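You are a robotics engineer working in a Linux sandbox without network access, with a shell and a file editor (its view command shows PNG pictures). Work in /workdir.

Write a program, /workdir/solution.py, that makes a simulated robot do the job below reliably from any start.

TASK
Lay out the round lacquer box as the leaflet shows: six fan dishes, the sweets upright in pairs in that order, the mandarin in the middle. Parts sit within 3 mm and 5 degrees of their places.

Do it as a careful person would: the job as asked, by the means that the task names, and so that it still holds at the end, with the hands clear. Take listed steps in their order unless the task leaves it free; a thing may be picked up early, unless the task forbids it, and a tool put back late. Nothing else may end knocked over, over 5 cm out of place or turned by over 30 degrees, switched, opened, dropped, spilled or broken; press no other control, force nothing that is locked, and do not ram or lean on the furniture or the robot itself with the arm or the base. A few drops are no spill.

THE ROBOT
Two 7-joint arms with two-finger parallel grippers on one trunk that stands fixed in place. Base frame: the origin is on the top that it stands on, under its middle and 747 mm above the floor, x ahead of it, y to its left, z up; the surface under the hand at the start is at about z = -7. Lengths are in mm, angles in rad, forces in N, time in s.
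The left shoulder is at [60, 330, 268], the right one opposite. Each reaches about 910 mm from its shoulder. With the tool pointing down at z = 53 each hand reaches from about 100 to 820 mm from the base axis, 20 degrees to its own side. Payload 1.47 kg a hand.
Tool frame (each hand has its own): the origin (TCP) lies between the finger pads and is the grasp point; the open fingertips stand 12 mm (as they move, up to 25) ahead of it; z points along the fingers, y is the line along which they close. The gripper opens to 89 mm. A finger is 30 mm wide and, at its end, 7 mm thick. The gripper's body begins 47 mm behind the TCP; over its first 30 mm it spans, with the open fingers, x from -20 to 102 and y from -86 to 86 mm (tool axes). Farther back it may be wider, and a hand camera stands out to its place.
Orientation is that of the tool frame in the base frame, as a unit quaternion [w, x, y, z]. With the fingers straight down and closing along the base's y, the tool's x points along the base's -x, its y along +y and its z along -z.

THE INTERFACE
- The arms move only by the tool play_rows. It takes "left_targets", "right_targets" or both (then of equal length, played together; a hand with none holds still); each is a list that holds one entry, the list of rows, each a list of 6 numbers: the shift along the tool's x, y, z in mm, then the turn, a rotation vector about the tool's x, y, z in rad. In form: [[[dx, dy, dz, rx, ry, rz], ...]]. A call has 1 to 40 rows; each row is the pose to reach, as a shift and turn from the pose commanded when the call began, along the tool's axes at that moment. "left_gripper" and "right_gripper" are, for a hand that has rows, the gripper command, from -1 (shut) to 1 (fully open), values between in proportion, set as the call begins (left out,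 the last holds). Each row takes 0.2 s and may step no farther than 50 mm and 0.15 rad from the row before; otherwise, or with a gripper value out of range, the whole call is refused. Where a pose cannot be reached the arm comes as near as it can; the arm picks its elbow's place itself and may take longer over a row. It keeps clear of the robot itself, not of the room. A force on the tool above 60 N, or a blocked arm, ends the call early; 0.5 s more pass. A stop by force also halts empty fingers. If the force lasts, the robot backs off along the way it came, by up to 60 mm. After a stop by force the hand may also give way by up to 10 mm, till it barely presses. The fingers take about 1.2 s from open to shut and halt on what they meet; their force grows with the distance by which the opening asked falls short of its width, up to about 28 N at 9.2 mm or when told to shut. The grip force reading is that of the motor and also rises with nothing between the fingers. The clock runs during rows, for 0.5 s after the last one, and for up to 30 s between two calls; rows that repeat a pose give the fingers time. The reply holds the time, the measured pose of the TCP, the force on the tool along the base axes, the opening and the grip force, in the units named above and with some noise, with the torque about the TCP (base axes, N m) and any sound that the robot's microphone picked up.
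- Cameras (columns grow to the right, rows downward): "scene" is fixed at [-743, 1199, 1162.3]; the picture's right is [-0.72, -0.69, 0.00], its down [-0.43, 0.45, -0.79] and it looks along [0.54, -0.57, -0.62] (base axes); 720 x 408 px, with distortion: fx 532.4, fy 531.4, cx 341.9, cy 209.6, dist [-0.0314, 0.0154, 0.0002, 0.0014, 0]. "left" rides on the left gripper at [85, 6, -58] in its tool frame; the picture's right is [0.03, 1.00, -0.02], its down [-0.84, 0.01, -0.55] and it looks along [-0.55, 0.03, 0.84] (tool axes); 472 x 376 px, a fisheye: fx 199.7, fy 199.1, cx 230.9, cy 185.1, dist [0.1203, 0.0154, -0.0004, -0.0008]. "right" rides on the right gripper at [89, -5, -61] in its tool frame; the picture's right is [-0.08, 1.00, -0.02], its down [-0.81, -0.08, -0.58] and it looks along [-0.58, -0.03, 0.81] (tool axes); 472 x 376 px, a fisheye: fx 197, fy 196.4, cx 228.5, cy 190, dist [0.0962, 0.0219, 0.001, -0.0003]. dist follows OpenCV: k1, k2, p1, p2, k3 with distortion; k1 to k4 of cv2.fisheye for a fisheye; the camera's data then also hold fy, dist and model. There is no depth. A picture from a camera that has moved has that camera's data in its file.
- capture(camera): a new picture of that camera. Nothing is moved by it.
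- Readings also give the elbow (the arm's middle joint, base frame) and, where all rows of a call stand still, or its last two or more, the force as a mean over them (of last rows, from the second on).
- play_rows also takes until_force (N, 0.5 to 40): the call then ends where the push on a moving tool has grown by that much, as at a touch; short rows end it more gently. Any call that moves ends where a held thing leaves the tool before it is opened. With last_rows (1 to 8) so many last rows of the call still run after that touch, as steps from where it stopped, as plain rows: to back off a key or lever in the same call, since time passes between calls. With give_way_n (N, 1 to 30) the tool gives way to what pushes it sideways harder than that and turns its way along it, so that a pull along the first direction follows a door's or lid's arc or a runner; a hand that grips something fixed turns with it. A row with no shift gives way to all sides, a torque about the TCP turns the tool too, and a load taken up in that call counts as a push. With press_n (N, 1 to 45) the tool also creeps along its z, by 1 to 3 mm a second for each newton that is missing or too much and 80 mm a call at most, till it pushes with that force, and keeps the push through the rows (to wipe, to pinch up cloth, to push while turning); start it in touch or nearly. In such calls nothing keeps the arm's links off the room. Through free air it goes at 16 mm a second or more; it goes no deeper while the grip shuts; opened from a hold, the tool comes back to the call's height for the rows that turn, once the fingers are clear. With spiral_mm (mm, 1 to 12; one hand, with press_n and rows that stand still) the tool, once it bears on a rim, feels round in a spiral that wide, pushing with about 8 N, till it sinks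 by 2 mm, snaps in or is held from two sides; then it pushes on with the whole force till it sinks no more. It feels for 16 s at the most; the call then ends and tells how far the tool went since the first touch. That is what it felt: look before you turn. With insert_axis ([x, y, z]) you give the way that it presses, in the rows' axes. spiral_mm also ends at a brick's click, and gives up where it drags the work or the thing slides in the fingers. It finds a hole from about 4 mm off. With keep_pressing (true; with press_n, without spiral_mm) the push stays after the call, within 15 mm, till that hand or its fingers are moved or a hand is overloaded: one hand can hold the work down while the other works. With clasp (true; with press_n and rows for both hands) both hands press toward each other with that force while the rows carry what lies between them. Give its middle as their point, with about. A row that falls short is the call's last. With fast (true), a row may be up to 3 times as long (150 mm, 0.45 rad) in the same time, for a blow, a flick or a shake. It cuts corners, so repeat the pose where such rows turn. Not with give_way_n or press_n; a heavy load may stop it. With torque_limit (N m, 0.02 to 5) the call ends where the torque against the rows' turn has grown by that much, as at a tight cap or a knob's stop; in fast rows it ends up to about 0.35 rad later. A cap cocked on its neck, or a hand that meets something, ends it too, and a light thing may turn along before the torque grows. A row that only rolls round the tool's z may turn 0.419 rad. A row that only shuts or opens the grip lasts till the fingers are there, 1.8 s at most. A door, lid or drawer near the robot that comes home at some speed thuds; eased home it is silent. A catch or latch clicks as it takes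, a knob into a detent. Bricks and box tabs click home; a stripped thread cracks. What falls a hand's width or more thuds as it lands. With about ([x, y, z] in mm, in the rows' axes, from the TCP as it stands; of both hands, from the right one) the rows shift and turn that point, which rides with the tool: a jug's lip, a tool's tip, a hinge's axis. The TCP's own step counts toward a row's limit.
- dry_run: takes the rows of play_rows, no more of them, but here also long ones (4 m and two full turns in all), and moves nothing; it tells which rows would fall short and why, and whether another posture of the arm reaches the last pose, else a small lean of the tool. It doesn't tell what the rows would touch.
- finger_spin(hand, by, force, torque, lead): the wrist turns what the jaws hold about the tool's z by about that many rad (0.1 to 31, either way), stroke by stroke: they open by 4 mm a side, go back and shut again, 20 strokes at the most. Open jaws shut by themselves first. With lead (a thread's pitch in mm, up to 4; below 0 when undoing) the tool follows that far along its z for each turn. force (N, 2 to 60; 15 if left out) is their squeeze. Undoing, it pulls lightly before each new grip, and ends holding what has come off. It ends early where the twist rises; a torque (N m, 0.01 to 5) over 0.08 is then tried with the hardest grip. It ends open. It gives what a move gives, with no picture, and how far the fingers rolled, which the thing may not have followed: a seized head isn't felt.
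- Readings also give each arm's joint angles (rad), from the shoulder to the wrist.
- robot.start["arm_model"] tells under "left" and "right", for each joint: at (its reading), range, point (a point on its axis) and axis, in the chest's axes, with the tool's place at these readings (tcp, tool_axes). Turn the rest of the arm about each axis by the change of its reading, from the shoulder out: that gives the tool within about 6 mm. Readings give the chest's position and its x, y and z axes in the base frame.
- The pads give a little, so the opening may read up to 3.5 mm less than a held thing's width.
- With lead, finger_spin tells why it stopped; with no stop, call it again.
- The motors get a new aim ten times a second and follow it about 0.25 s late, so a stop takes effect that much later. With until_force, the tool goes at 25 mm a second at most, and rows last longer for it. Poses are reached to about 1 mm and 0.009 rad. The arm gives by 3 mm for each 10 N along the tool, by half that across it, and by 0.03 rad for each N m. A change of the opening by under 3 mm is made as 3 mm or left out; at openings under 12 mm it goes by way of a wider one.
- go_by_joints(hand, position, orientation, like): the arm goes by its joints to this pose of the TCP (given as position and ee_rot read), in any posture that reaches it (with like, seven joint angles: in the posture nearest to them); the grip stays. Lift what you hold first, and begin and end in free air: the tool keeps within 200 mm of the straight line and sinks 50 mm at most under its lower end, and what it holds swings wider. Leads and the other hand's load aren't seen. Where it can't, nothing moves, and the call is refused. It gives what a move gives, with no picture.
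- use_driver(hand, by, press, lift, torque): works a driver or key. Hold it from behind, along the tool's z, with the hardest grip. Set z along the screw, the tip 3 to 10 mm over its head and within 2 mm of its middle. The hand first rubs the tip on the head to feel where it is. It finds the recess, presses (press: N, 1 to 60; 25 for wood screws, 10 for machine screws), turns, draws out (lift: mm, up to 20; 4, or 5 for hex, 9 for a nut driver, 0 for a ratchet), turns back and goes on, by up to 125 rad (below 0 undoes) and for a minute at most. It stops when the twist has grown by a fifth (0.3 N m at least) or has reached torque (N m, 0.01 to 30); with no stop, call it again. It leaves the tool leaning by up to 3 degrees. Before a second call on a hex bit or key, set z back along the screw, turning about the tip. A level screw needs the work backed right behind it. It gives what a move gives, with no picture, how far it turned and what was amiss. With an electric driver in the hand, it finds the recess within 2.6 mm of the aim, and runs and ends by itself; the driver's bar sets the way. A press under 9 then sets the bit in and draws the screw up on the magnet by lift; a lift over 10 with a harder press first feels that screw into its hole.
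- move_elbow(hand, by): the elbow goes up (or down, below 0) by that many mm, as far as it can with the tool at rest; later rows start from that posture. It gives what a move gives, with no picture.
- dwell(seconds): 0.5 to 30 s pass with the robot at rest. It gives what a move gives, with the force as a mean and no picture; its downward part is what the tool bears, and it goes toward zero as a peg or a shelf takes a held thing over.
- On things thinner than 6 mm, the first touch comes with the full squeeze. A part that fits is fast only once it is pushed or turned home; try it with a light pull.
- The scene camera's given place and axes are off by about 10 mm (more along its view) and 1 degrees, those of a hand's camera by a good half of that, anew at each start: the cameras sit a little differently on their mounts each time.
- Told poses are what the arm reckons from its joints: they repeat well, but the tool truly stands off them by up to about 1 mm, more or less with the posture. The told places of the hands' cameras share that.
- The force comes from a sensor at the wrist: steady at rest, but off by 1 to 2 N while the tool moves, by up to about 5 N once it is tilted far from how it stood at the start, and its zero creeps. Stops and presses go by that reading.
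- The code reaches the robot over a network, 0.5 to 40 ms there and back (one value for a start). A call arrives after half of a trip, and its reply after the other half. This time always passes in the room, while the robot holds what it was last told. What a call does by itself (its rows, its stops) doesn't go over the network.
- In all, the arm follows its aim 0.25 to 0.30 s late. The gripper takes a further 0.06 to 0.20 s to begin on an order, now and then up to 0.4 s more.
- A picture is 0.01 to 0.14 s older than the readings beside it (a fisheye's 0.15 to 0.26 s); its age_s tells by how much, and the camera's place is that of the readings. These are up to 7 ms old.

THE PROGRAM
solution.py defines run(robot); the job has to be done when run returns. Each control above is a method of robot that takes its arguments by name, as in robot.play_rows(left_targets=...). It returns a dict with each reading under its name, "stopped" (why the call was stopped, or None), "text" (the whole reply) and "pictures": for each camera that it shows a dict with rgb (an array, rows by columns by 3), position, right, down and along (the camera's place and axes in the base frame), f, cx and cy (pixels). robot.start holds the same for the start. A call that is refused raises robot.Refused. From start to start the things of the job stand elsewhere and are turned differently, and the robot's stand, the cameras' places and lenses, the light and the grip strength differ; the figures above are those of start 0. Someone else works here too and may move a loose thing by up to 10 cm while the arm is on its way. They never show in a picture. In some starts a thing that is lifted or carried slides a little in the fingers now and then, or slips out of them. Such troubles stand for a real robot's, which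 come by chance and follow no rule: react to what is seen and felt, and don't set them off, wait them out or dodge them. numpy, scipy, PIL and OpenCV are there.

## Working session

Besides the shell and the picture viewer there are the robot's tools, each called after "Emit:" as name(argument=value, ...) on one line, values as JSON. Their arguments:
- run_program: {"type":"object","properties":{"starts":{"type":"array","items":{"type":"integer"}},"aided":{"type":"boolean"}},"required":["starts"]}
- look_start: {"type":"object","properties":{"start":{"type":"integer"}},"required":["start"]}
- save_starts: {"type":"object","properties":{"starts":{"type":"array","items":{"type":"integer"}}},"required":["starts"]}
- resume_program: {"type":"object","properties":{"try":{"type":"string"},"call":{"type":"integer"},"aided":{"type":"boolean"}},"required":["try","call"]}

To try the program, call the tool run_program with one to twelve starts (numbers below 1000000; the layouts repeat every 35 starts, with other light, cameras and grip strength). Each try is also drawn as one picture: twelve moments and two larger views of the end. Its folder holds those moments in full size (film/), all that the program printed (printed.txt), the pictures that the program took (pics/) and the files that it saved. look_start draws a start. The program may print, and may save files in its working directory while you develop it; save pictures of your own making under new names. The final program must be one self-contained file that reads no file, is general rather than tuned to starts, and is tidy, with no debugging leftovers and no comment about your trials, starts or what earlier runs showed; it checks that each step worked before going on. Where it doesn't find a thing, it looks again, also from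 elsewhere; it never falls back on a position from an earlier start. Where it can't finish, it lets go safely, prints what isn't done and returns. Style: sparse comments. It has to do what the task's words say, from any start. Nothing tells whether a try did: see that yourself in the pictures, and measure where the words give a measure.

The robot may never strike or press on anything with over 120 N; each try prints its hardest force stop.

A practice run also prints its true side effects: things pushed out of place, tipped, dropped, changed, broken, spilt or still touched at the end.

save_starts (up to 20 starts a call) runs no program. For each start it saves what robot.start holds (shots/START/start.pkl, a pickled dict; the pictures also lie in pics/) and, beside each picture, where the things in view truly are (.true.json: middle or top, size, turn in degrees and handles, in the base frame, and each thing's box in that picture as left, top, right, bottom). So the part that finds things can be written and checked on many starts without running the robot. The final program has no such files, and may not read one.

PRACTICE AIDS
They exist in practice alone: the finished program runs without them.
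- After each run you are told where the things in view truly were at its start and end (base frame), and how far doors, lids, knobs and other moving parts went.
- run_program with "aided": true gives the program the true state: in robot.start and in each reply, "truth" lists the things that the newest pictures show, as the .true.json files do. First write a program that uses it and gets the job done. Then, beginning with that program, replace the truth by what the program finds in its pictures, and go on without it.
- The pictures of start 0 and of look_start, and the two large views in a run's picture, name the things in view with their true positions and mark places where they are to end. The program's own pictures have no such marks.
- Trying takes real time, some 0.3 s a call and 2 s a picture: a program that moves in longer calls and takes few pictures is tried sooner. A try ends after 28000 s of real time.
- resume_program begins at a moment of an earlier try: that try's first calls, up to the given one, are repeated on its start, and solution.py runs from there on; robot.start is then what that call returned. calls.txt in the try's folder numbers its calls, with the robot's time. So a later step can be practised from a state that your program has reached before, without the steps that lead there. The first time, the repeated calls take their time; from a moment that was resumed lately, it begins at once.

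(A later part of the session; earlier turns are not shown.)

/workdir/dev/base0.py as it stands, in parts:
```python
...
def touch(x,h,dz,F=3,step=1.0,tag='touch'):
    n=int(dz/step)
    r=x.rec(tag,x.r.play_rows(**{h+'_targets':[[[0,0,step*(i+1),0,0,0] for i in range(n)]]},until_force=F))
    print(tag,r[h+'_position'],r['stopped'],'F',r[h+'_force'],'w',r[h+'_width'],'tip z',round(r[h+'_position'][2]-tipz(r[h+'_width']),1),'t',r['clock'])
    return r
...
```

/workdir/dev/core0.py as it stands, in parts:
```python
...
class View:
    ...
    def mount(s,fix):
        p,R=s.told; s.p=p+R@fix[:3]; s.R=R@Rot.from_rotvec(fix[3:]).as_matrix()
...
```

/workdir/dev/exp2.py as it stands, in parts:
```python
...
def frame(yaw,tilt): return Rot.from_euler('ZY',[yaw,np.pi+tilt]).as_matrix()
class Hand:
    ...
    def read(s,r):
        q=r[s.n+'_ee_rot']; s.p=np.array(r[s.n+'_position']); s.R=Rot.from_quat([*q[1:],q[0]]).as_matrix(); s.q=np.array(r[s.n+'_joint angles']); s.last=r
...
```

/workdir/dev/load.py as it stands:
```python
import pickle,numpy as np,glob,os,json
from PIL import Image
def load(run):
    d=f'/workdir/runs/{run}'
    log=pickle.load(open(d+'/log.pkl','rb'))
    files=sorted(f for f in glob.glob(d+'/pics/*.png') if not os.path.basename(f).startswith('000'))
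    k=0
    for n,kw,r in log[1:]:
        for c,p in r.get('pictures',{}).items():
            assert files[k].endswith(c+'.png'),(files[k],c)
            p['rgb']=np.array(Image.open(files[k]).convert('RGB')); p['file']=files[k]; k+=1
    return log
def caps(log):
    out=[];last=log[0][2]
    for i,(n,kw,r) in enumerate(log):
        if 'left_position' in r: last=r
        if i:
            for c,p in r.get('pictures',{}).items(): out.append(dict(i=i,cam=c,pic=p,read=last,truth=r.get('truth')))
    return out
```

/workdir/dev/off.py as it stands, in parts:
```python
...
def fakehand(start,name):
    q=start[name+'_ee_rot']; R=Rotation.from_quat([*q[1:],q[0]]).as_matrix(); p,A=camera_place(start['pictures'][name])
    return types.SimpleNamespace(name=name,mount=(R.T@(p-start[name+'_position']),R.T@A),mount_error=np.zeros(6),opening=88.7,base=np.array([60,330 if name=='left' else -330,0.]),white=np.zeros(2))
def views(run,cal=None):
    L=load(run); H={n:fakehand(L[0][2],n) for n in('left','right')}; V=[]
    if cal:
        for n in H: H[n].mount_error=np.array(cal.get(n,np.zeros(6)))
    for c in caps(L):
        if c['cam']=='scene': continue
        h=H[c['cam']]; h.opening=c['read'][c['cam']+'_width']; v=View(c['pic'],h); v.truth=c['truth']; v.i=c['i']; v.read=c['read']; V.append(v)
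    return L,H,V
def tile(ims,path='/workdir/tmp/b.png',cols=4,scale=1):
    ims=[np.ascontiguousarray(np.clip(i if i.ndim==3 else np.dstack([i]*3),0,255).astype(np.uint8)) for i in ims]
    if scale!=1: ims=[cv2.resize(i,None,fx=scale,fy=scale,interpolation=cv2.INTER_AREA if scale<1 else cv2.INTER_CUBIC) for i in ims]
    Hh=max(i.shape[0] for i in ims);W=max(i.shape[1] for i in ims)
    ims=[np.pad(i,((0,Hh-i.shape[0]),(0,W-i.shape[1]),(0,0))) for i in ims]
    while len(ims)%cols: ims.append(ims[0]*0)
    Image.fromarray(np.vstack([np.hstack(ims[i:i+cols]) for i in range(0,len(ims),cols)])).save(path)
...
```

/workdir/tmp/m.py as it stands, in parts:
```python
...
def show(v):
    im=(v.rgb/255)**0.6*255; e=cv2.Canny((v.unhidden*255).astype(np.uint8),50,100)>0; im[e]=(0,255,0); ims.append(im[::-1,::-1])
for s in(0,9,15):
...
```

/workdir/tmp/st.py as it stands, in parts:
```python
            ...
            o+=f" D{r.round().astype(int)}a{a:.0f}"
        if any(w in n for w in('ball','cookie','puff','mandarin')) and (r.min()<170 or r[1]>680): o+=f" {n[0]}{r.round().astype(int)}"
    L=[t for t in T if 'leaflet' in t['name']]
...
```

View /workdir/tmp/b.png

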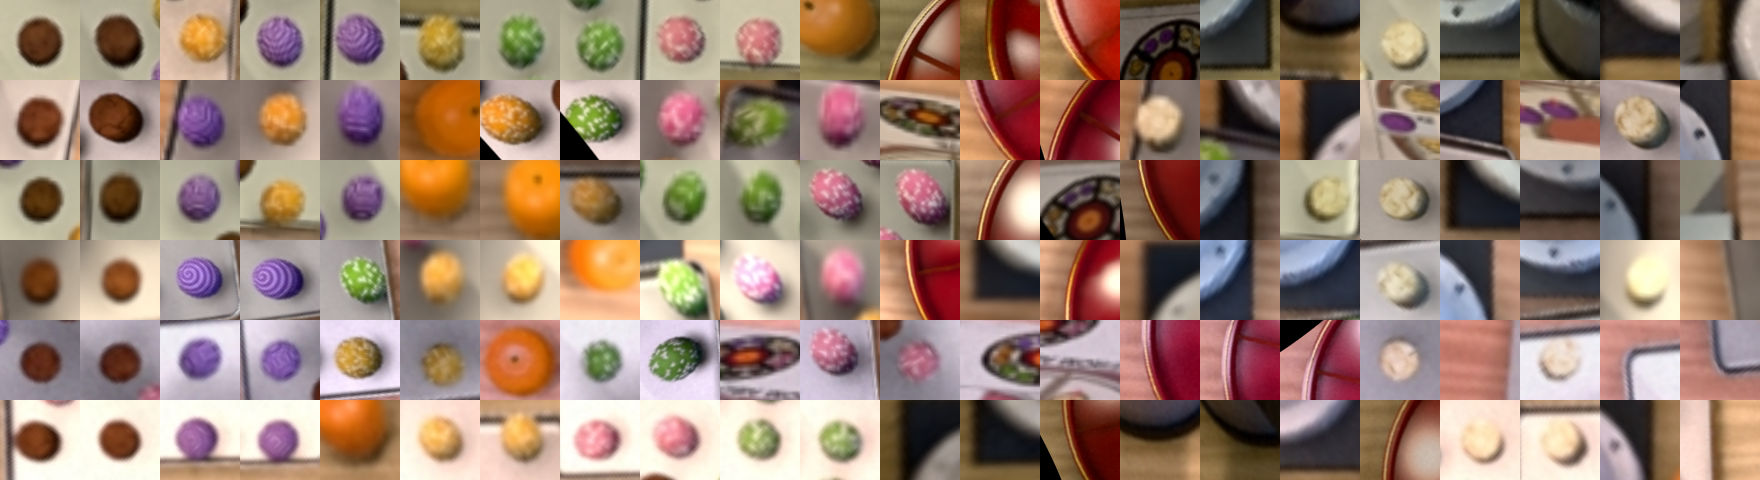

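```bash
cd /workdir; cat > src/a_shapes.py <<'E'
"""Lay out the lacquer box: six fan dishes, the sweets in pairs, the mandarin in the middle.

Lengths are in mm. Heights count from the table top, which each hand finds by touch.
A pose is (x, y, z, roll, tilt): roll is the tool's yaw against the line from the arm's base,
tilt leans the tool about the line on which the fingers close, camera side up.
"""
from dataclasses import dataclass, replace
from functools import cached_property

import cv2
import numpy as np
from scipy import ndimage, optimize
from scipy.spatial.transform import Rotation

# Sizes for a box of radius 120; they are all scaled by the box as measured.
BOX_RADIUS, BOX_FLOOR, BOX_HEIGHT, DIVIDER_HEIGHT = 120.0, 8.0, 19.0, 16.0
RING_BEAD, RIM_BEAD, BEAD_HEIGHT = 47.7, 117.8, 19.7
DISH_INNER, DISH_OUTER, DISH_SIDE, DISH_WALL = 52.8, 111.5, 2.6, 3.8
DISH_MIDDLE, DISH_HEIGHT, DISH_FLOOR = 82.15, 22.3, 4.0
TRAY_FLOOR = 4.5

# From the leaflet: one pair to a dish, anticlockwise from the dish on the right.
SWEETS = ("sesame ball", "green tea ball", "cocoa cookie", "rose coconut ball", "almond cookie", "taro swirl puff")
PAIR_RADIUS, PAIR_ANGLE = 85.0, np.radians(13)

# Against white: log(red / green), log(blue / green), log(green), and how far each may stray.
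COLOURS = {
    "sesame ball": ((0.18, -0.62, -0.16), (0.08, 0.14, 0.35)),
    "green tea ball": ((-0.22, -0.47, -0.22), (0.08, 0.15, 0.35)),
    "cocoa cookie": ((0.53, -0.64, -1.14), (0.10, 0.20, 0.35)),
    "rose coconut ball": ((0.40, 0.18, -0.37), (0.10, 0.09, 0.35)),
    "almond cookie": ((0.03, -0.14, 0.05), (0.04, 0.05, 0.30)),
    "taro swirl puff": ((0.25, 0.55, -0.70), (0.09, 0.13, 0.35)),
    "mandarin": ((0.65, -1.30, -0.35), (0.14, 0.35, 0.40)),
}

SIXTH = np.pi / 3
UP = np.array([0.0, 0.0, 1.0])


class Trouble(Exception):
    """A step did not work out."""


def unit(angle):
    angle = np.asarray(angle, float)
    return np.stack([np.cos(angle), np.sin(angle), np.zeros_like(angle)], -1)


def turned(points, angle):
    x, y, z = np.moveaxis(np.asarray(points, float), -1, 0)
    c, s = np.cos(angle), np.sin(angle)
    return np.stack(np.broadcast_arrays(c * x - s * y, s * x + c * y, z), -1)


def bearing(offset):
    return np.arctan2(offset[..., 1], offset[..., 0])


def span(offset):
    return np.hypot(offset[..., 0], offset[..., 1])


def wrapped(angle, period=2 * np.pi):
    return (angle + period / 2) % period - period / 2


def excess(value):
    return np.maximum(value, 0)


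def normalised(vectors):
    return vectors / (np.linalg.norm(vectors, axis=-1, keepdims=True) + 1e-12)


def lattice(*axes):
    return np.stack(np.meshgrid(*axes, indexing="ij"), -1).astype(float)


CIRCLE = unit(np.linspace(0, 2 * np.pi, 72, endpoint=False))


@dataclass(frozen=True)
class Round:
    """A cylinder about the height `waist`, its edges rounded by `fillet`, cut off at the foot."""
    radius: float
    height: float
    waist: float
    fillet: float
    grip_height: float
    squeeze: float


BALL = Round(15.0, 27.0, 12.0, 15.0, 12.0, 6.5)
COOKIE = Round(16.0, 17.0, 8.5, 2.5, 14.5, 7.0)
MANDARIN = Round(26.5, 47.0, 23.5, 23.5, 22.0, 4.0)


def dish_distance(points):
    """Signed level distance from a dish's outer faces, for unscaled points in its own frame."""
    x, y = points[..., 0] + DISH_MIDDLE, np.abs(points[..., 1])
    radius = np.hypot(x, y)
    side = y * np.cos(SIXTH / 2) - x * np.sin(SIXTH / 2) + DISH_SIDE
    return np.maximum(np.maximum(radius - DISH_OUTER, DISH_INNER - radius), side)


def dish_rim():
    """Points along the middle of the top of a dish's walls, with their outward normals."""
    half = DISH_WALL / 2
    points, normals = [], []
    for radius, sign, count in ((DISH_OUTER - half, 1, 31), (DISH_INNER + half, -1, 14)):
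        end = SIXTH / 2 - (DISH_SIDE + half + 3) / radius
        out = unit(np.linspace(-end, end, count))
        points.append(radius * out)
        normals.append(sign * out)
    for sign in (1, -1):
        out = unit(sign * (SIXTH / 2 + np.pi / 2))
        along = np.linspace(DISH_INNER + 5, DISH_OUTER - 5, 19)[:, None]
        points.append(along * unit(sign * SIXTH / 2) - (DISH_SIDE + half) * out)
        normals.append(np.tile(out, (19, 1)))
    return np.concatenate(points) + [-DISH_MIDDLE, 0, DISH_HEIGHT], np.concatenate(normals)


RIM_POINTS, RIM_NORMALS = dish_rim()


@dataclass(eq=False)
class Thing:
    """A part of the set. `at` is the middle of its foot; a dish's `yaw` points at its long wall."""
    kind: str
    at: np.ndarray
    scale: float
    yaw: float = 0.0
    place: tuple = None
    belief: float = 1.0

    @property
    def shape(self):
        return MANDARIN if self.kind == "mandarin" else COOKIE if "cookie" in self.kind else BALL

    def distance(self, points):
        local = turned(points - self.at, -self.yaw) / self.scale
        z = local[..., 2]
        if self.kind == "dish":
            level = dish_distance(local)
            cavity = np.minimum(-level - DISH_WALL, z - DISH_FLOOR)
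            gap = np.maximum(np.maximum(level, z - DISH_HEIGHT), cavity)
        else:
            shape = self.shape
            gap = np.hypot(excess(span(local) - shape.radius + shape.fillet),
                           excess(z - shape.height + shape.fillet)) - shape.fillet
        return self.scale * np.maximum(gap, -z)


@dataclass(eq=False)
class Box:
    """`at` is the middle of its foot; `yaw` points at the place of the first dish."""
    at: np.ndarray
    yaw: float
    scale: float

    def place(self, key):
        """The part that belongs at a place: (cell,) is a dish, (cell, side) a sweet, () the mandarin."""
        if not key:
            return Thing("mandarin", self.at + self.scale * BOX_FLOOR * UP, self.scale, 0.0, key)
        yaw = self.yaw + key[0] * SIXTH
        if len(key) == 1:
            at = DISH_MIDDLE * unit(yaw) + BOX_FLOOR * UP
            return Thing("dish", self.at + self.scale * at, self.scale, yaw, key)
        yaw += key[1] * PAIR_ANGLE
        at = PAIR_RADIUS * unit(yaw) + (BOX_FLOOR + DISH_FLOOR) * UP
        return Thing(SWEETS[key[0]], self.at + self.scale * at, self.scale, yaw, key)

    def distance(self, points):
        local = (points - self.at) / self.scale
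        walls = np.minimum(np.abs(span(local) - RING_BEAD), np.abs(span(local) - RIM_BEAD + 1)) - 3.3
        return self.scale * np.maximum(walls, local[..., 2] - BOX_HEIGHT)


def nearest_gap(bodies, points, cap=30.0):
    gap = np.full(points.shape[:-1], cap)
    for body in bodies:
        near = span(points - body.at) < cap + (130 if isinstance(body, Box) else 65)
        gap[near] = np.minimum(gap[near], body.distance(points[near]))
    return gap


def tip_ahead(opening):
    """How far the fingertips stand ahead of the TCP; the fingers swing on 55 mm links."""
    return np.sqrt(55.0 ** 2 - (opening / 2 - 8.95) ** 2) - 30.0


def gripper_parts(opening):
    """The gripper as convex clouds of points in the tool frame: both fingers, their links, the body."""
    tip, half = tip_ahead(opening), opening / 2
    pad = lattice(np.linspace(-15, 15, 9), [half, half + 6.8], tip - np.array([0, 3, 6, 9, 13, 18, 25, 40]))
    rib = lattice([-9, 0, 9], [half + 12], tip - np.array([12, 20, 30, 40]))
    joint = lattice([-17, 17], [half - 2, half + 22], [tip - 40])
    knuckle = lattice([-17, 17], [15, 62], [-65, -80])
    body = lattice([-20, 22], np.linspace(-55, 55, 7), [-47, -77])
    finger, link = (np.concatenate([a.reshape(-1, 3), b.reshape(-1, 3)]) for a, b in ((pad, rib), (joint, knuckle)))
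    return [finger, finger * [1, -1, 1], link, link * [1, -1, 1], body.reshape(-1, 3)]


def hand_bulk(opening):
    """Points on all of the hand but its fingers, with the camera and the wrist."""
    knuckles = lattice([-20, 20], np.array([-1, 1]) * (62 + 0.27 * opening), [-47, -77])
    camera = lattice([45, 68, 102], [-25, 0, 25], [-47, -75])
    wrist = 52 * CIRCLE[::6] + np.array([-95, -150, -210, -270])[:, None, None] * UP
    return np.concatenate([part.reshape(-1, 3) for part in gripper_parts(opening)[2:] + [knuckles, camera, wrist]])


E
cat > src/b_view.py <<'E'
def camera_place(picture):
    u, _, v = np.linalg.svd(np.array([picture["right"], picture["down"], picture["along"]], float).T)
    return np.array(picture["position"], float), u @ v


class View:
    """A picture from a hand's fisheye camera, with the camera's place corrected for its mount."""

    def __init__(self, picture, hand):
        self.hand, self.opening = hand, hand.opening
        self.rgb = picture["rgb"].astype(np.float32)
        self.focal = np.array([picture["f"], picture["fy"]])
        self.centre = np.array([picture["cx"], picture["cy"]])
        self.lens = np.r_[np.asarray(picture["dist"], float)[::-1], 1]
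        self.told = camera_place(picture)
        self.correct(hand.mount_error)

    def correct(self, error):
        position, axes = self.told[0] - self.hand.table * UP, self.told[1]
        self.tool_axes = axes @ self.hand.mount[1].T
        self.tool = position - self.tool_axes @ self.hand.mount[0]
        self.position = position + axes @ error[:3]
        self.axes = axes @ Rotation.from_rotvec(error[3:]).as_matrix()
        self.__dict__.pop("unhidden", None)

    def pixels(self, points):
        local = (points - self.position) @ self.axes
        across = span(local) + 1e-9
        angle = np.minimum(np.arctan2(across, local[..., 2]), 1.7)
        stretch = angle * np.polyval(self.lens, angle ** 2) / across
        return local[..., :2] * stretch[..., None] * self.focal + self.centre

    def sample(self, image, points):
        pixels = self.pixels(points).astype(np.float32)
        flat = np.resize(pixels, (pixels.size // 2048 + 1, 1024, 2))
        values = cv2.remap(image, flat, None, cv2.INTER_LINEAR).reshape(-1, *image.shape[2:])
        return values[:pixels.size // 2].reshape(pixels.shape[:-1] + image.shape[2:])

    def sees(self, points, past=()):
        """Whether points are in the picture, hidden neither by the gripper nor by the bodies `past`."""
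        seen = self.sample(self.unhidden, points) > 0.99
        if past:
            sight = points[:, None] + np.arange(3.0, 90, 3)[:, None] * normalised(self.position - points)[:, None]
            seen &= nearest_gap(past, sight, cap=2.0).min(1) > 0.8
        return seen

    def steepness(self, points):
        """Cosine of the angle between the vertical and the line of sight."""
        return normalised(self.position - points)[..., 2]

    def worth(self, at):
        """How good the view is of a small thing at this place."""
        return self.sees(at + 20 * CIRCLE[::6]).mean() * (self.steepness(at) / np.linalg.norm(self.position - at) * 300) ** 2

    @cached_property
    def unhidden(self):
        hidden = np.ones(self.rgb.shape[:2], np.uint8)
        cv2.circle(hidden, np.round(self.centre).astype(int), 228, 0, -1)
        for part in gripper_parts(self.opening):
            pixels = self.pixels(self.tool + part @ self.tool_axes.T)
            cv2.fillConvexPoly(hidden, cv2.convexHull(np.round(pixels).astype(np.int32)), 1)
        return 1 - cv2.dilate(hidden, np.ones((5, 5), np.uint8), borderValue=1).astype(np.float32)

    @cached_property
    def chroma(self):
        """log(red / green), log(blue / green) and log(green) at each pixel."""
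        level = np.log(cv2.GaussianBlur(self.rgb, (0, 0), 0.8) + 10)
        return np.dstack([level[..., 0] - level[..., 1], level[..., 2] - level[..., 1], level[..., 1]])

    def colour(self, points):
        """The chroma at points, against that of the table's wood, which takes out the camera's cast."""
        return self.sample(self.chroma, points) - np.r_[self.hand.wood, 0].astype(np.float32)


def best_views(views, at, count=2):
    return sorted(views, key=lambda view: -view.worth(at))[:count]


E
cat > src/c_fit.py <<'E'
STEP = 0.25
GOLD, BROWN, CREAM = np.array([[0.0, 1.0, -0.6], [-0.3, 1.0, -1.0], [0.7, 0.6, -0.3]])
DIVIDER_RADII = np.linspace(58, 106, 10)


def profiles(view, image, points, normals, length):
    """The image along each normal, and whether nothing of the gripper is in the way."""
    steps = np.arange(-round(length / STEP), round(length / STEP) + 1) * STEP
    line = points[:, None] + steps[:, None] * normals[:, None]
    return ndimage.gaussian_filter1d(view.sample(image, line), 1.5, axis=1), view.sees(line[:, ::4]).all(1)


def peaks(response):
    index = response[:, 1:-1].argmax(1) + 1
    before, top, after = (response[np.arange(len(response)), index + k] for k in (-1, 0, 1))
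    shift = np.clip((before - after) / (2 * np.minimum(before + after - 2 * top, -1e-6)), -1, 1)
    return (index + shift - response.shape[1] // 2) * STEP, np.where(top >= np.maximum(before, after), top, 0)


def line_tracer(tints, flank=3.0):
    """Finds where a thin line crosses each normal that is stronger in its tint than both its sides."""
    def trace(view, points, normals, reach):
        colours, seen = profiles(view, view.rgb, points, normals, reach + flank)
        level, k = (colours * np.reshape(tints, (-1, 1, 3))).sum(2), round(flank / STEP)
        left, middle, right = level[:, :-2 * k], level[:, k:-k], level[:, 2 * k:]
        shift, strength = peaks(middle - (left + right) / 4 - np.maximum(left, right) / 2)
        return shift, seen, strength > 3
    return trace


def trace_edge(view, points, normals, reach, flank=2.0):
    """Finds where along each normal the colour steps from a thing's own to that of its background."""
    colours, seen = profiles(view, view.chroma, points, normals, reach + flank)
    colours, k = colours * [1, 1, 0.4], round(flank / STEP)
    change = normalised(colours[:, :k].mean(1) - colours[:, -k:].mean(1))
    running = np.cumsum((colours * change[:, None]).sum(2), 1)
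    shift, strength = peaks((2 * running[:, k:-k] - running[:, :-2 * k] - running[:, 2 * k:]) / k)
    return shift + STEP / 2, seen, strength > 0.02


def fit_outline(views, outline, trace, start, spread, reaches, past=()):
    """Fit `outline(values, view)` to what `trace` finds across it, in ever narrower bands.

    Returns the values and the share of the points in view that agree with them.
    """
    values, spread = np.array(start, float), np.array(spread, float)
    for reach in reaches:
        marks, in_view = [], 0
        for view in views:
            points, normals, tangents = outline(values, view)
            shift, seen, found = trace(view, points, normals, reach)
            seen &= view.sees(points, past)
            planes = normalised(np.cross(points + shift[:, None] * normals - view.position, tangents))
            marks.append((seen & found, planes[seen & found] @ view.axes))
            in_view += seen.sum()

        def misses(trial):
            parts = []
            for view, (used, planes) in zip(views, marks):
                rays = normalised(outline(trial, view)[0][used] - view.position) @ view.axes
                parts.append(view.focal[0] * (rays * planes).sum(1))
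            return np.concatenate(parts + [0.5 * (trial - start) / spread])

        result = optimize.least_squares(misses, values, loss="cauchy", f_scale=0.25 * reach, x_scale=spread,
                                        ftol=1e-5, max_nfev=25)
        values = result.x
    pixel = np.mean([np.linalg.norm(outline(values, view)[0].mean(0) - view.position) / view.focal[0] for view in views])
    agree = np.abs(result.fun[:-len(values)]) < max(1.0, 0.8 / pixel)
    return values, agree.sum() / max(in_view, len(points) / 4)


def box_lines(box, dishes=()):
    """The beads, dividers and dish rims of the box, unscaled in its own frame: points, normals, tints."""
    lines = [(radius * CIRCLE + BEAD_HEIGHT * UP, CIRCLE, GOLD) for radius in (RING_BEAD, RIM_BEAD)]
    filled = [dish.place[0] for dish in dishes]
    for cell in range(6):
        if cell not in filled and (cell + 1) % 6 not in filled:
            out = np.tile(unit((cell + 0.5) * SIXTH), (len(DIVIDER_RADII), 1))
            lines.append((DIVIDER_RADII[:, None] * out + (BOX_FLOOR + DIVIDER_HEIGHT) / 2 * UP, np.cross(UP, out), BROWN))
    for dish in dishes:
        at, yaw = turned(dish.at - box.at, -box.yaw) / box.scale, dish.yaw - box.yaw
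        lines.append((at + turned(RIM_POINTS[::2], yaw), turned(RIM_NORMALS[::2], yaw), CREAM))
    return [np.concatenate([np.broadcast_to(line[k], line[0].shape) for line in lines]) for k in range(3)]


def posed_lines(points, normals, at, yaw, scale):
    normals = turned(normals, yaw)
    return at + scale * turned(points, yaw), normals, np.cross(UP, normals)


def box_yaw(views, box, dishes=()):
    """The turn, within a sixth, at which the box's lines stand out most."""
    points, normals, tints = box_lines(box, dishes)
    yaws, votes = box.yaw + np.radians(np.arange(-30, 30, 1.5)), []
    for yaw in yaws:
        line, across, _ = posed_lines(points, normals, box.at, yaw, box.scale)
        votes.append(0)
        for view in views:
            left, middle, right = ((view.sample(view.rgb, line + k * across) * tints).sum(1) for k in (-4, 0, 4))
            votes[-1] += (np.clip(middle - np.maximum(left, right), 0, 15) * view.sees(line)).sum()
    return yaws[np.argmax(votes)]


def fit_mount(hand, views, box, height_spread, reaches):
    """Fit the error of the camera's mount together with the empty box, seen with the wrist rolled."""
    points, normals, tints = box_lines(box)

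    def outline(values, view):
        view.correct(values[:6])
        return posed_lines(points, normals, values[6:9], *values[9:])

    start = np.r_[hand.mount_error, box.at, box.yaw, box.scale]
    spread = np.r_[[6.0] * 3, [0.01] * 3, 10, 10, height_spread, 0.1, 0.05]
    values, share = fit_outline(views, outline, line_tracer(tints), start, spread, reaches)
    return values[:6], Box(values[6:9], *values[9:]), share


def fit_box(views, box, dishes, past, reaches=(3, 2)):
    points, normals, tints = box_lines(box, dishes)

    def outline(values, view):
        return posed_lines(points, normals, values[:3], values[3], box.scale)

    values, share = fit_outline(views, outline, line_tracer(tints), np.r_[box.at, box.yaw], [3, 3, 0.3, 0.02], reaches, past)
    return Box(values[:3], values[3], box.scale), share


def fit_dish(views, dish, past=(), reaches=(6, 3.5, 2.5), height_spread=0.02, lean_spread=1e-4):
    """The dish as fitted to the bright top of its walls, the share of them found, and its lean."""
    def outline(values, view):
        axes = Rotation.from_euler("ZYX", values[3:]).as_matrix()
        return values[:3] + dish.scale * RIM_POINTS @ axes.T, RIM_NORMALS @ axes.T, np.cross(UP, RIM_NORMALS) @ axes.T

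    spread = [8, 8, height_spread, 0.15, lean_spread, lean_spread]
    values, share = fit_outline(views, outline, line_tracer(CREAM), np.r_[dish.at, dish.yaw, 0, 0], spread, reaches, past)
    return replace(dish, at=values[:3], yaw=values[3]), share, np.hypot(*values[4:])


def silhouette(thing, view):
    """The outline of a round thing as a view sees it, relative to the thing's foot."""
    shape = thing.shape
    towards = view.position - thing.at - thing.scale * shape.waist * UP
    lean = thing.scale * shape.radius / np.linalg.norm(towards)
    across = normalised(np.cross(towards, view.axes[:, 1]))
    ring = CIRCLE[:, :2] @ [across, normalised(np.cross(towards, across))]
    normals = np.sqrt(1 - lean ** 2) * ring + lean * normalised(towards)
    points = shape.fillet * normals + (shape.radius - shape.fillet) * normalised(normals * [1, 1, 0])
    points[:, 2] += shape.waist + (shape.height - shape.waist - shape.fillet) * np.sign(normals[:, 2])
    return thing.scale * points, normals, np.cross(towards, normals)


def fit_round(views, thing, past=(), reaches=(5, 3, 2), spread=(8, 8, 0.02)):
    shapes = {view: silhouette(thing, view) for view in views}

    def outline(values, view):
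        points, normals, tangents = shapes[view]
        return values[:3] + points + values[3] * normals, normals, tangents

    values, share = fit_outline(views, outline, trace_edge, np.r_[thing.at, 0], np.r_[spread, 0.1], reaches, past)
    return replace(thing, at=values[:3]), share


E
cat > src/d_find.py <<'E'
CELL = 4.0
TABLE_LOW, TABLE_HIGH = np.array([-100.0, -1100.0]), np.array([800.0, 900.0])


def level_grid(height, low=TABLE_LOW, high=TABLE_HIGH, step=CELL):
    return lattice(np.arange(low[0], high[0], step), np.arange(low[1], high[1], step), [height])[:, :, 0]


def on_map(table_map, points):
    cells = np.moveaxis((points[..., :2] - TABLE_LOW) / CELL, -1, 0)
    return ndimage.map_coordinates(table_map, cells.reshape(2, -1), order=1, mode="nearest").reshape(cells.shape[1:])


def blur(image, sigma):
    return cv2.GaussianBlur(image.astype(np.float32), (0, 0), sigma)


def patch(reach):
    steps = np.arange(-reach, reach + 1)
    return lattice(steps, steps, [0])[:, :, 0]


def contrast(image, inside, outside):
    return cv2.filter2D(image.astype(np.float32), -1, (inside / inside.sum() - outside / outside.sum()).astype(np.float32))


def summits(score, apart, least):
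    """The cells at which a score peaks, best first."""
    tops = cv2.dilate(score, (span(patch(apart)) <= apart).astype(np.uint8))
    return sorted(map(tuple, np.argwhere((score == tops) & (score > least))), key=lambda cell: -score[cell])


def find_box(views, scale=1.0):
    """Where the table shows a red rim with a red middle, or None."""
    grid = level_grid(0.7 * BOX_HEIGHT)
    red = weight = 0
    for view in views:
        trust = view.sees(grid) * view.steepness(grid) ** 6
        red, weight = red + trust * (view.sample(view.chroma, grid)[..., 0] > 0.7), weight + trust
    red, radius = red / (weight + 0.003), span(patch(40)) * CELL / scale
    around = (radius > 126) & (radius < 145)
    score = contrast(red, radius < 42, around) + contrast(red, np.abs(radius - 113) < 5, around)
    cells = summits(score, 30, 0.6)
    return grid[cells[0]] * [1, 1, 0] if cells else None


def wood_chroma(views, box):
    around = box.at + np.array([140, 160, 180, 200])[:, None, None] * box.scale * CIRCLE
    seen = np.concatenate([view.sample(view.chroma, around)[view.sees(around)] for view in views])[:, :2]
    stray = span(seen - np.median(seen, 0))
    return np.median(seen[stray <= np.median(stray)], 0)


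def against_wood(view, grid):
    """The picture laid flat: its colour less that of the wood nearby, and how far to trust it."""
    trust = view.sees(grid) * excess(view.steepness(grid)) ** 6
    colour = view.colour(grid)
    wood = np.zeros_like(colour)
    for _ in range(3):
        bare = ((trust > 0.002) & (span(colour - wood) < 0.11))[::3, ::3, None]
        coarse = blur(colour[::3, ::3] * bare, 5) / (blur(bare, 5)[..., None] + [0.02, 0.02, 1e-4])
        wood = cv2.resize(coarse.astype(np.float32), colour.shape[1::-1])
    return colour - wood, trust


def bare_table(views):
    """The map of where most views show bare wood."""
    grid = level_grid(0)
    bare = weight = 0
    for view in views:
        colour, trust = against_wood(view, grid)
        wood = ndimage.binary_opening((blur(span(colour), 1) < 0.11) & (colour[..., 2] > -0.7), span(patch(3)) <= 3)
        bare, weight = bare + np.sqrt(trust) * wood, weight + np.sqrt(trust)
    return bare > 0.45 * weight + 0.02


def find_dishes(views, scale, wanted):
    """Fan-shaped patches, whiter than the wood around them and with a bright rim, where `wanted` holds."""
    grid = level_grid(0.6 * DISH_HEIGHT * scale)
    white = weight = 0
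    for view in views:
        colour, trust = against_wood(view, grid)
        level = np.where(colour[..., 2] > -0.45, np.clip((colour[..., 1] - colour[..., 0]) / 0.16, 0, 1), 0.2)
        level[colour[..., 0] > 0.3] = 0
        white, weight = white + trust * level, weight + trust
    white = (white + 0.002) / (weight + 0.005)
    yaws, scores = np.radians(np.arange(0, 360, 6)), []
    for yaw in yaws:
        distance = dish_distance(turned(patch(20) * CELL / scale, -yaw))
        scores.append(contrast(white, np.clip(-distance - 1, 0, 4), np.clip(distance, 0, 4) * (distance < 16)))
    score, yaw = np.max(scores, 0) * wanted(grid).astype(np.float32), yaws[np.argmax(scores, 0)]
    dishes = []
    for cell in summits(score, 12, 0.4)[:16]:
        guess = Thing("dish", grid[cell] * [1, 1, 0], scale, yaw[cell])
        dish, share, _ = fit_dish(best_views(views, guess.at), guess, reaches=(9, 6, 4, 3))
        if share > 0.5:
            dishes.append(replace(dish, belief=share * score[cell]))
    return dishes


def round_spots(views, shape, scale, low, high, wanted):
    """Places at which something of this shape's size stands out all round, best first."""
    grid = level_grid(scale * (shape.waist + 2), low, high, scale * shape.radius / 6)
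    total = weight = 0
    for view in views:
        flat = blur(view.colour(grid) * [1, 1, 0.5], 1)
        sides = []
        for out in CIRCLE[::6, :2]:
            inner, outer = (np.roll(flat, np.round(k * out).astype(int), (0, 1)) for k in (3.6, 8))
            sides.append(np.linalg.norm(inner - outer, axis=-1))
        trust = ndimage.minimum_filter(view.sees(grid), 11) * view.steepness(grid) ** 6
        total, weight = total + trust * np.sort(sides, 0)[1:5].mean(0), weight + trust
    score = blur(total / (weight + 0.01), 1) * wanted(grid).astype(np.float32)
    return [grid[cell] * [1, 1, 0] for cell in summits(score, 9, 0.035)[:40]]


def colours_of(views, thing):
    """The colour of a round thing and that of its background."""
    own, behind, weights = [], [], []
    for view in views:
        points, normals, _ = silhouette(thing, view)
        middle = thing.at + points.mean(0)
        inside = middle + np.array([0.2, 0.45, 0.65])[:, None, None] * (points - points.mean(0))
        inside, around = inside[view.sees(inside)], thing.at + points + 7 * normals
        around = view.colour(around[view.sees(around)]) if view.sees(around).sum() > 5 else None
        if len(inside) > 40 and around is not None:
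            own.append(view.colour(inside).mean(0))
            behind.append(np.median(around[around[:, 2] >= np.median(around[:, 2])], 0))
            weights.append(view.worth(middle) + 1e-6)
    if not weights:
        return np.full((2, 3), 9.0)
    return np.average([own, behind], 1, weights)


def colour_misfits(views, thing, white):
    """How far, in tolerances, a thing's colour is from that of each kind."""
    own, behind = colours_of(views, thing)
    reference = behind if span(behind[:2] - white) < 0.1 else np.r_[white, behind[2] + 0.15]
    return {kind: np.linalg.norm((own - reference - mean) / stray) for kind, (mean, stray) in COLOURS.items()}


E
cat > tmp/c.py <<'E'
exec(open('/workdir/dev/off.py').read())
import time
out={}
for s in (0,1,7,9,15,19):
    L,H,V=views(f'011_start{s}'); b=[t for t in L[0][2]['truth'] if 'box' in t['name']][0]; sc=b['size'][0]/240
    for n in H:
        h=H[n]; W=[v for v in V if v.hand.name==n]
        at=find_box(W[:3]); o=f'{s} {n} find {None if at is None else at[:2]-b["centre"][:2]}'
        if len(W)>4:
            t=time.time(); B=Box(at,0,1.0)
            h.mount_error,B,share=fit_mount(h,W[3:],B,8,(18,12,8,4))
            B.yaw=box_yaw(W[3:],B)
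            h.mount_error,B,share=fit_mount(h,W[3:],B,8,(3,2,2)); e=h.mount_error
            o+=f" e {e[:3]} {np.degrees(e[3:])} d {B.at+h.table*UP-[*b['centre'][:2],b['foot_top_z'][0]]} yaw {np.degrees(wrapped(B.yaw-np.radians(b['yaw']),SIXTH)):.2f} s {B.scale/sc:.3f} share {share:.2f} t {time.time()-t:.1f}"
            out[s,n]=np.r_[e,B.at+h.table*UP,B.yaw,B.scale]
        print(o)
pickle.dump(out,open('/workdir/tmp/cal2.pkl','wb'))
E
sed -i 's/white=np.zeros(2))/wood=np.zeros(2),table=-5.0)/' dev/off.py; python tmp/c.py
```

```text
0 left find [-5.  3.] e [ 0.85 -1.92 -9.72] [-0.04 -0.07 -0.26] d [-0.43 -0.17  0.47] yaw 0.35 s 0.996 share 0.91 t 0.4
0 right find [ 3. 15.] e [-0.04 -2.74 13.32] [-0.2   0.02 -0.11] d [ 0.03 -0.19 -1.02] yaw 0.32 s 0.997 share 0.94 t 0.4
1 left find [-11. -11.] e [-5.52  2.35  5.69] [ 0.35 -0.08 -0.08] d [-0.14 -0.82 -1.06] yaw -0.05 s 1.007 share 0.90 t 0.4
1 right find [-3. -3.] e [ -3.92  16.45 -43.23] [0.56 0.26 0.37] d [-0.26 -0.33 -7.75] yaw -0.33 s 1.409 share 0.29 t 0.3
7 left find [ 19. -10.] e [-7.04  0.71 -7.03] [ 0.09 -0.78  0.37] d [0.07 0.51 0.09] yaw -0.01 s 1.003 share 0.93 t 0.4
7 right find [7. 6.] e [ 3.39  5.3  -0.43] [-0.02  0.97  0.58] d [-0.26  1.41 -0.4 ] yaw -0.67 s 1.008 share 0.94 t 0.3
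9 left find [  9. -17.] e [-3.74 -1.91  4.73] [ 0.35 -0.05 -0.48] d [-0.51 -0.81  0.43] yaw -0.00 s 0.988 share 0.87 t 0.4
9 right find [ 5. 19.] e [ 2.09 -5.32  6.38] [-1.41 -0.12 -0.42] d [-0.28 -0.64  0.59] yaw 0.75 s 0.994 share 0.85 t 0.4
15 left find [18.  3.]
15 right find [10. -1.] e [3.14 3.48 1.51] [0.01 0.01 0.8 ] d [-0.58  1.25  0.46] yaw -0.79 s 1.004 share 0.93 t 0.2
19 left find [ 12. -12.] e [-7.49  0.15 -4.64] [0.46 0.3  0.12] d [-0.01  0.16 -1.18] yaw -0.34 s 1.005 share 0.90 t 0.4
19 right find [12.  4.] e [ 7.09 -1.   -7.45] [-0.31  0.61 -0.58] d [ 0.46  0.37 -0.45] yaw 0.70 s 0.999 share 0.88 t 0.4
```

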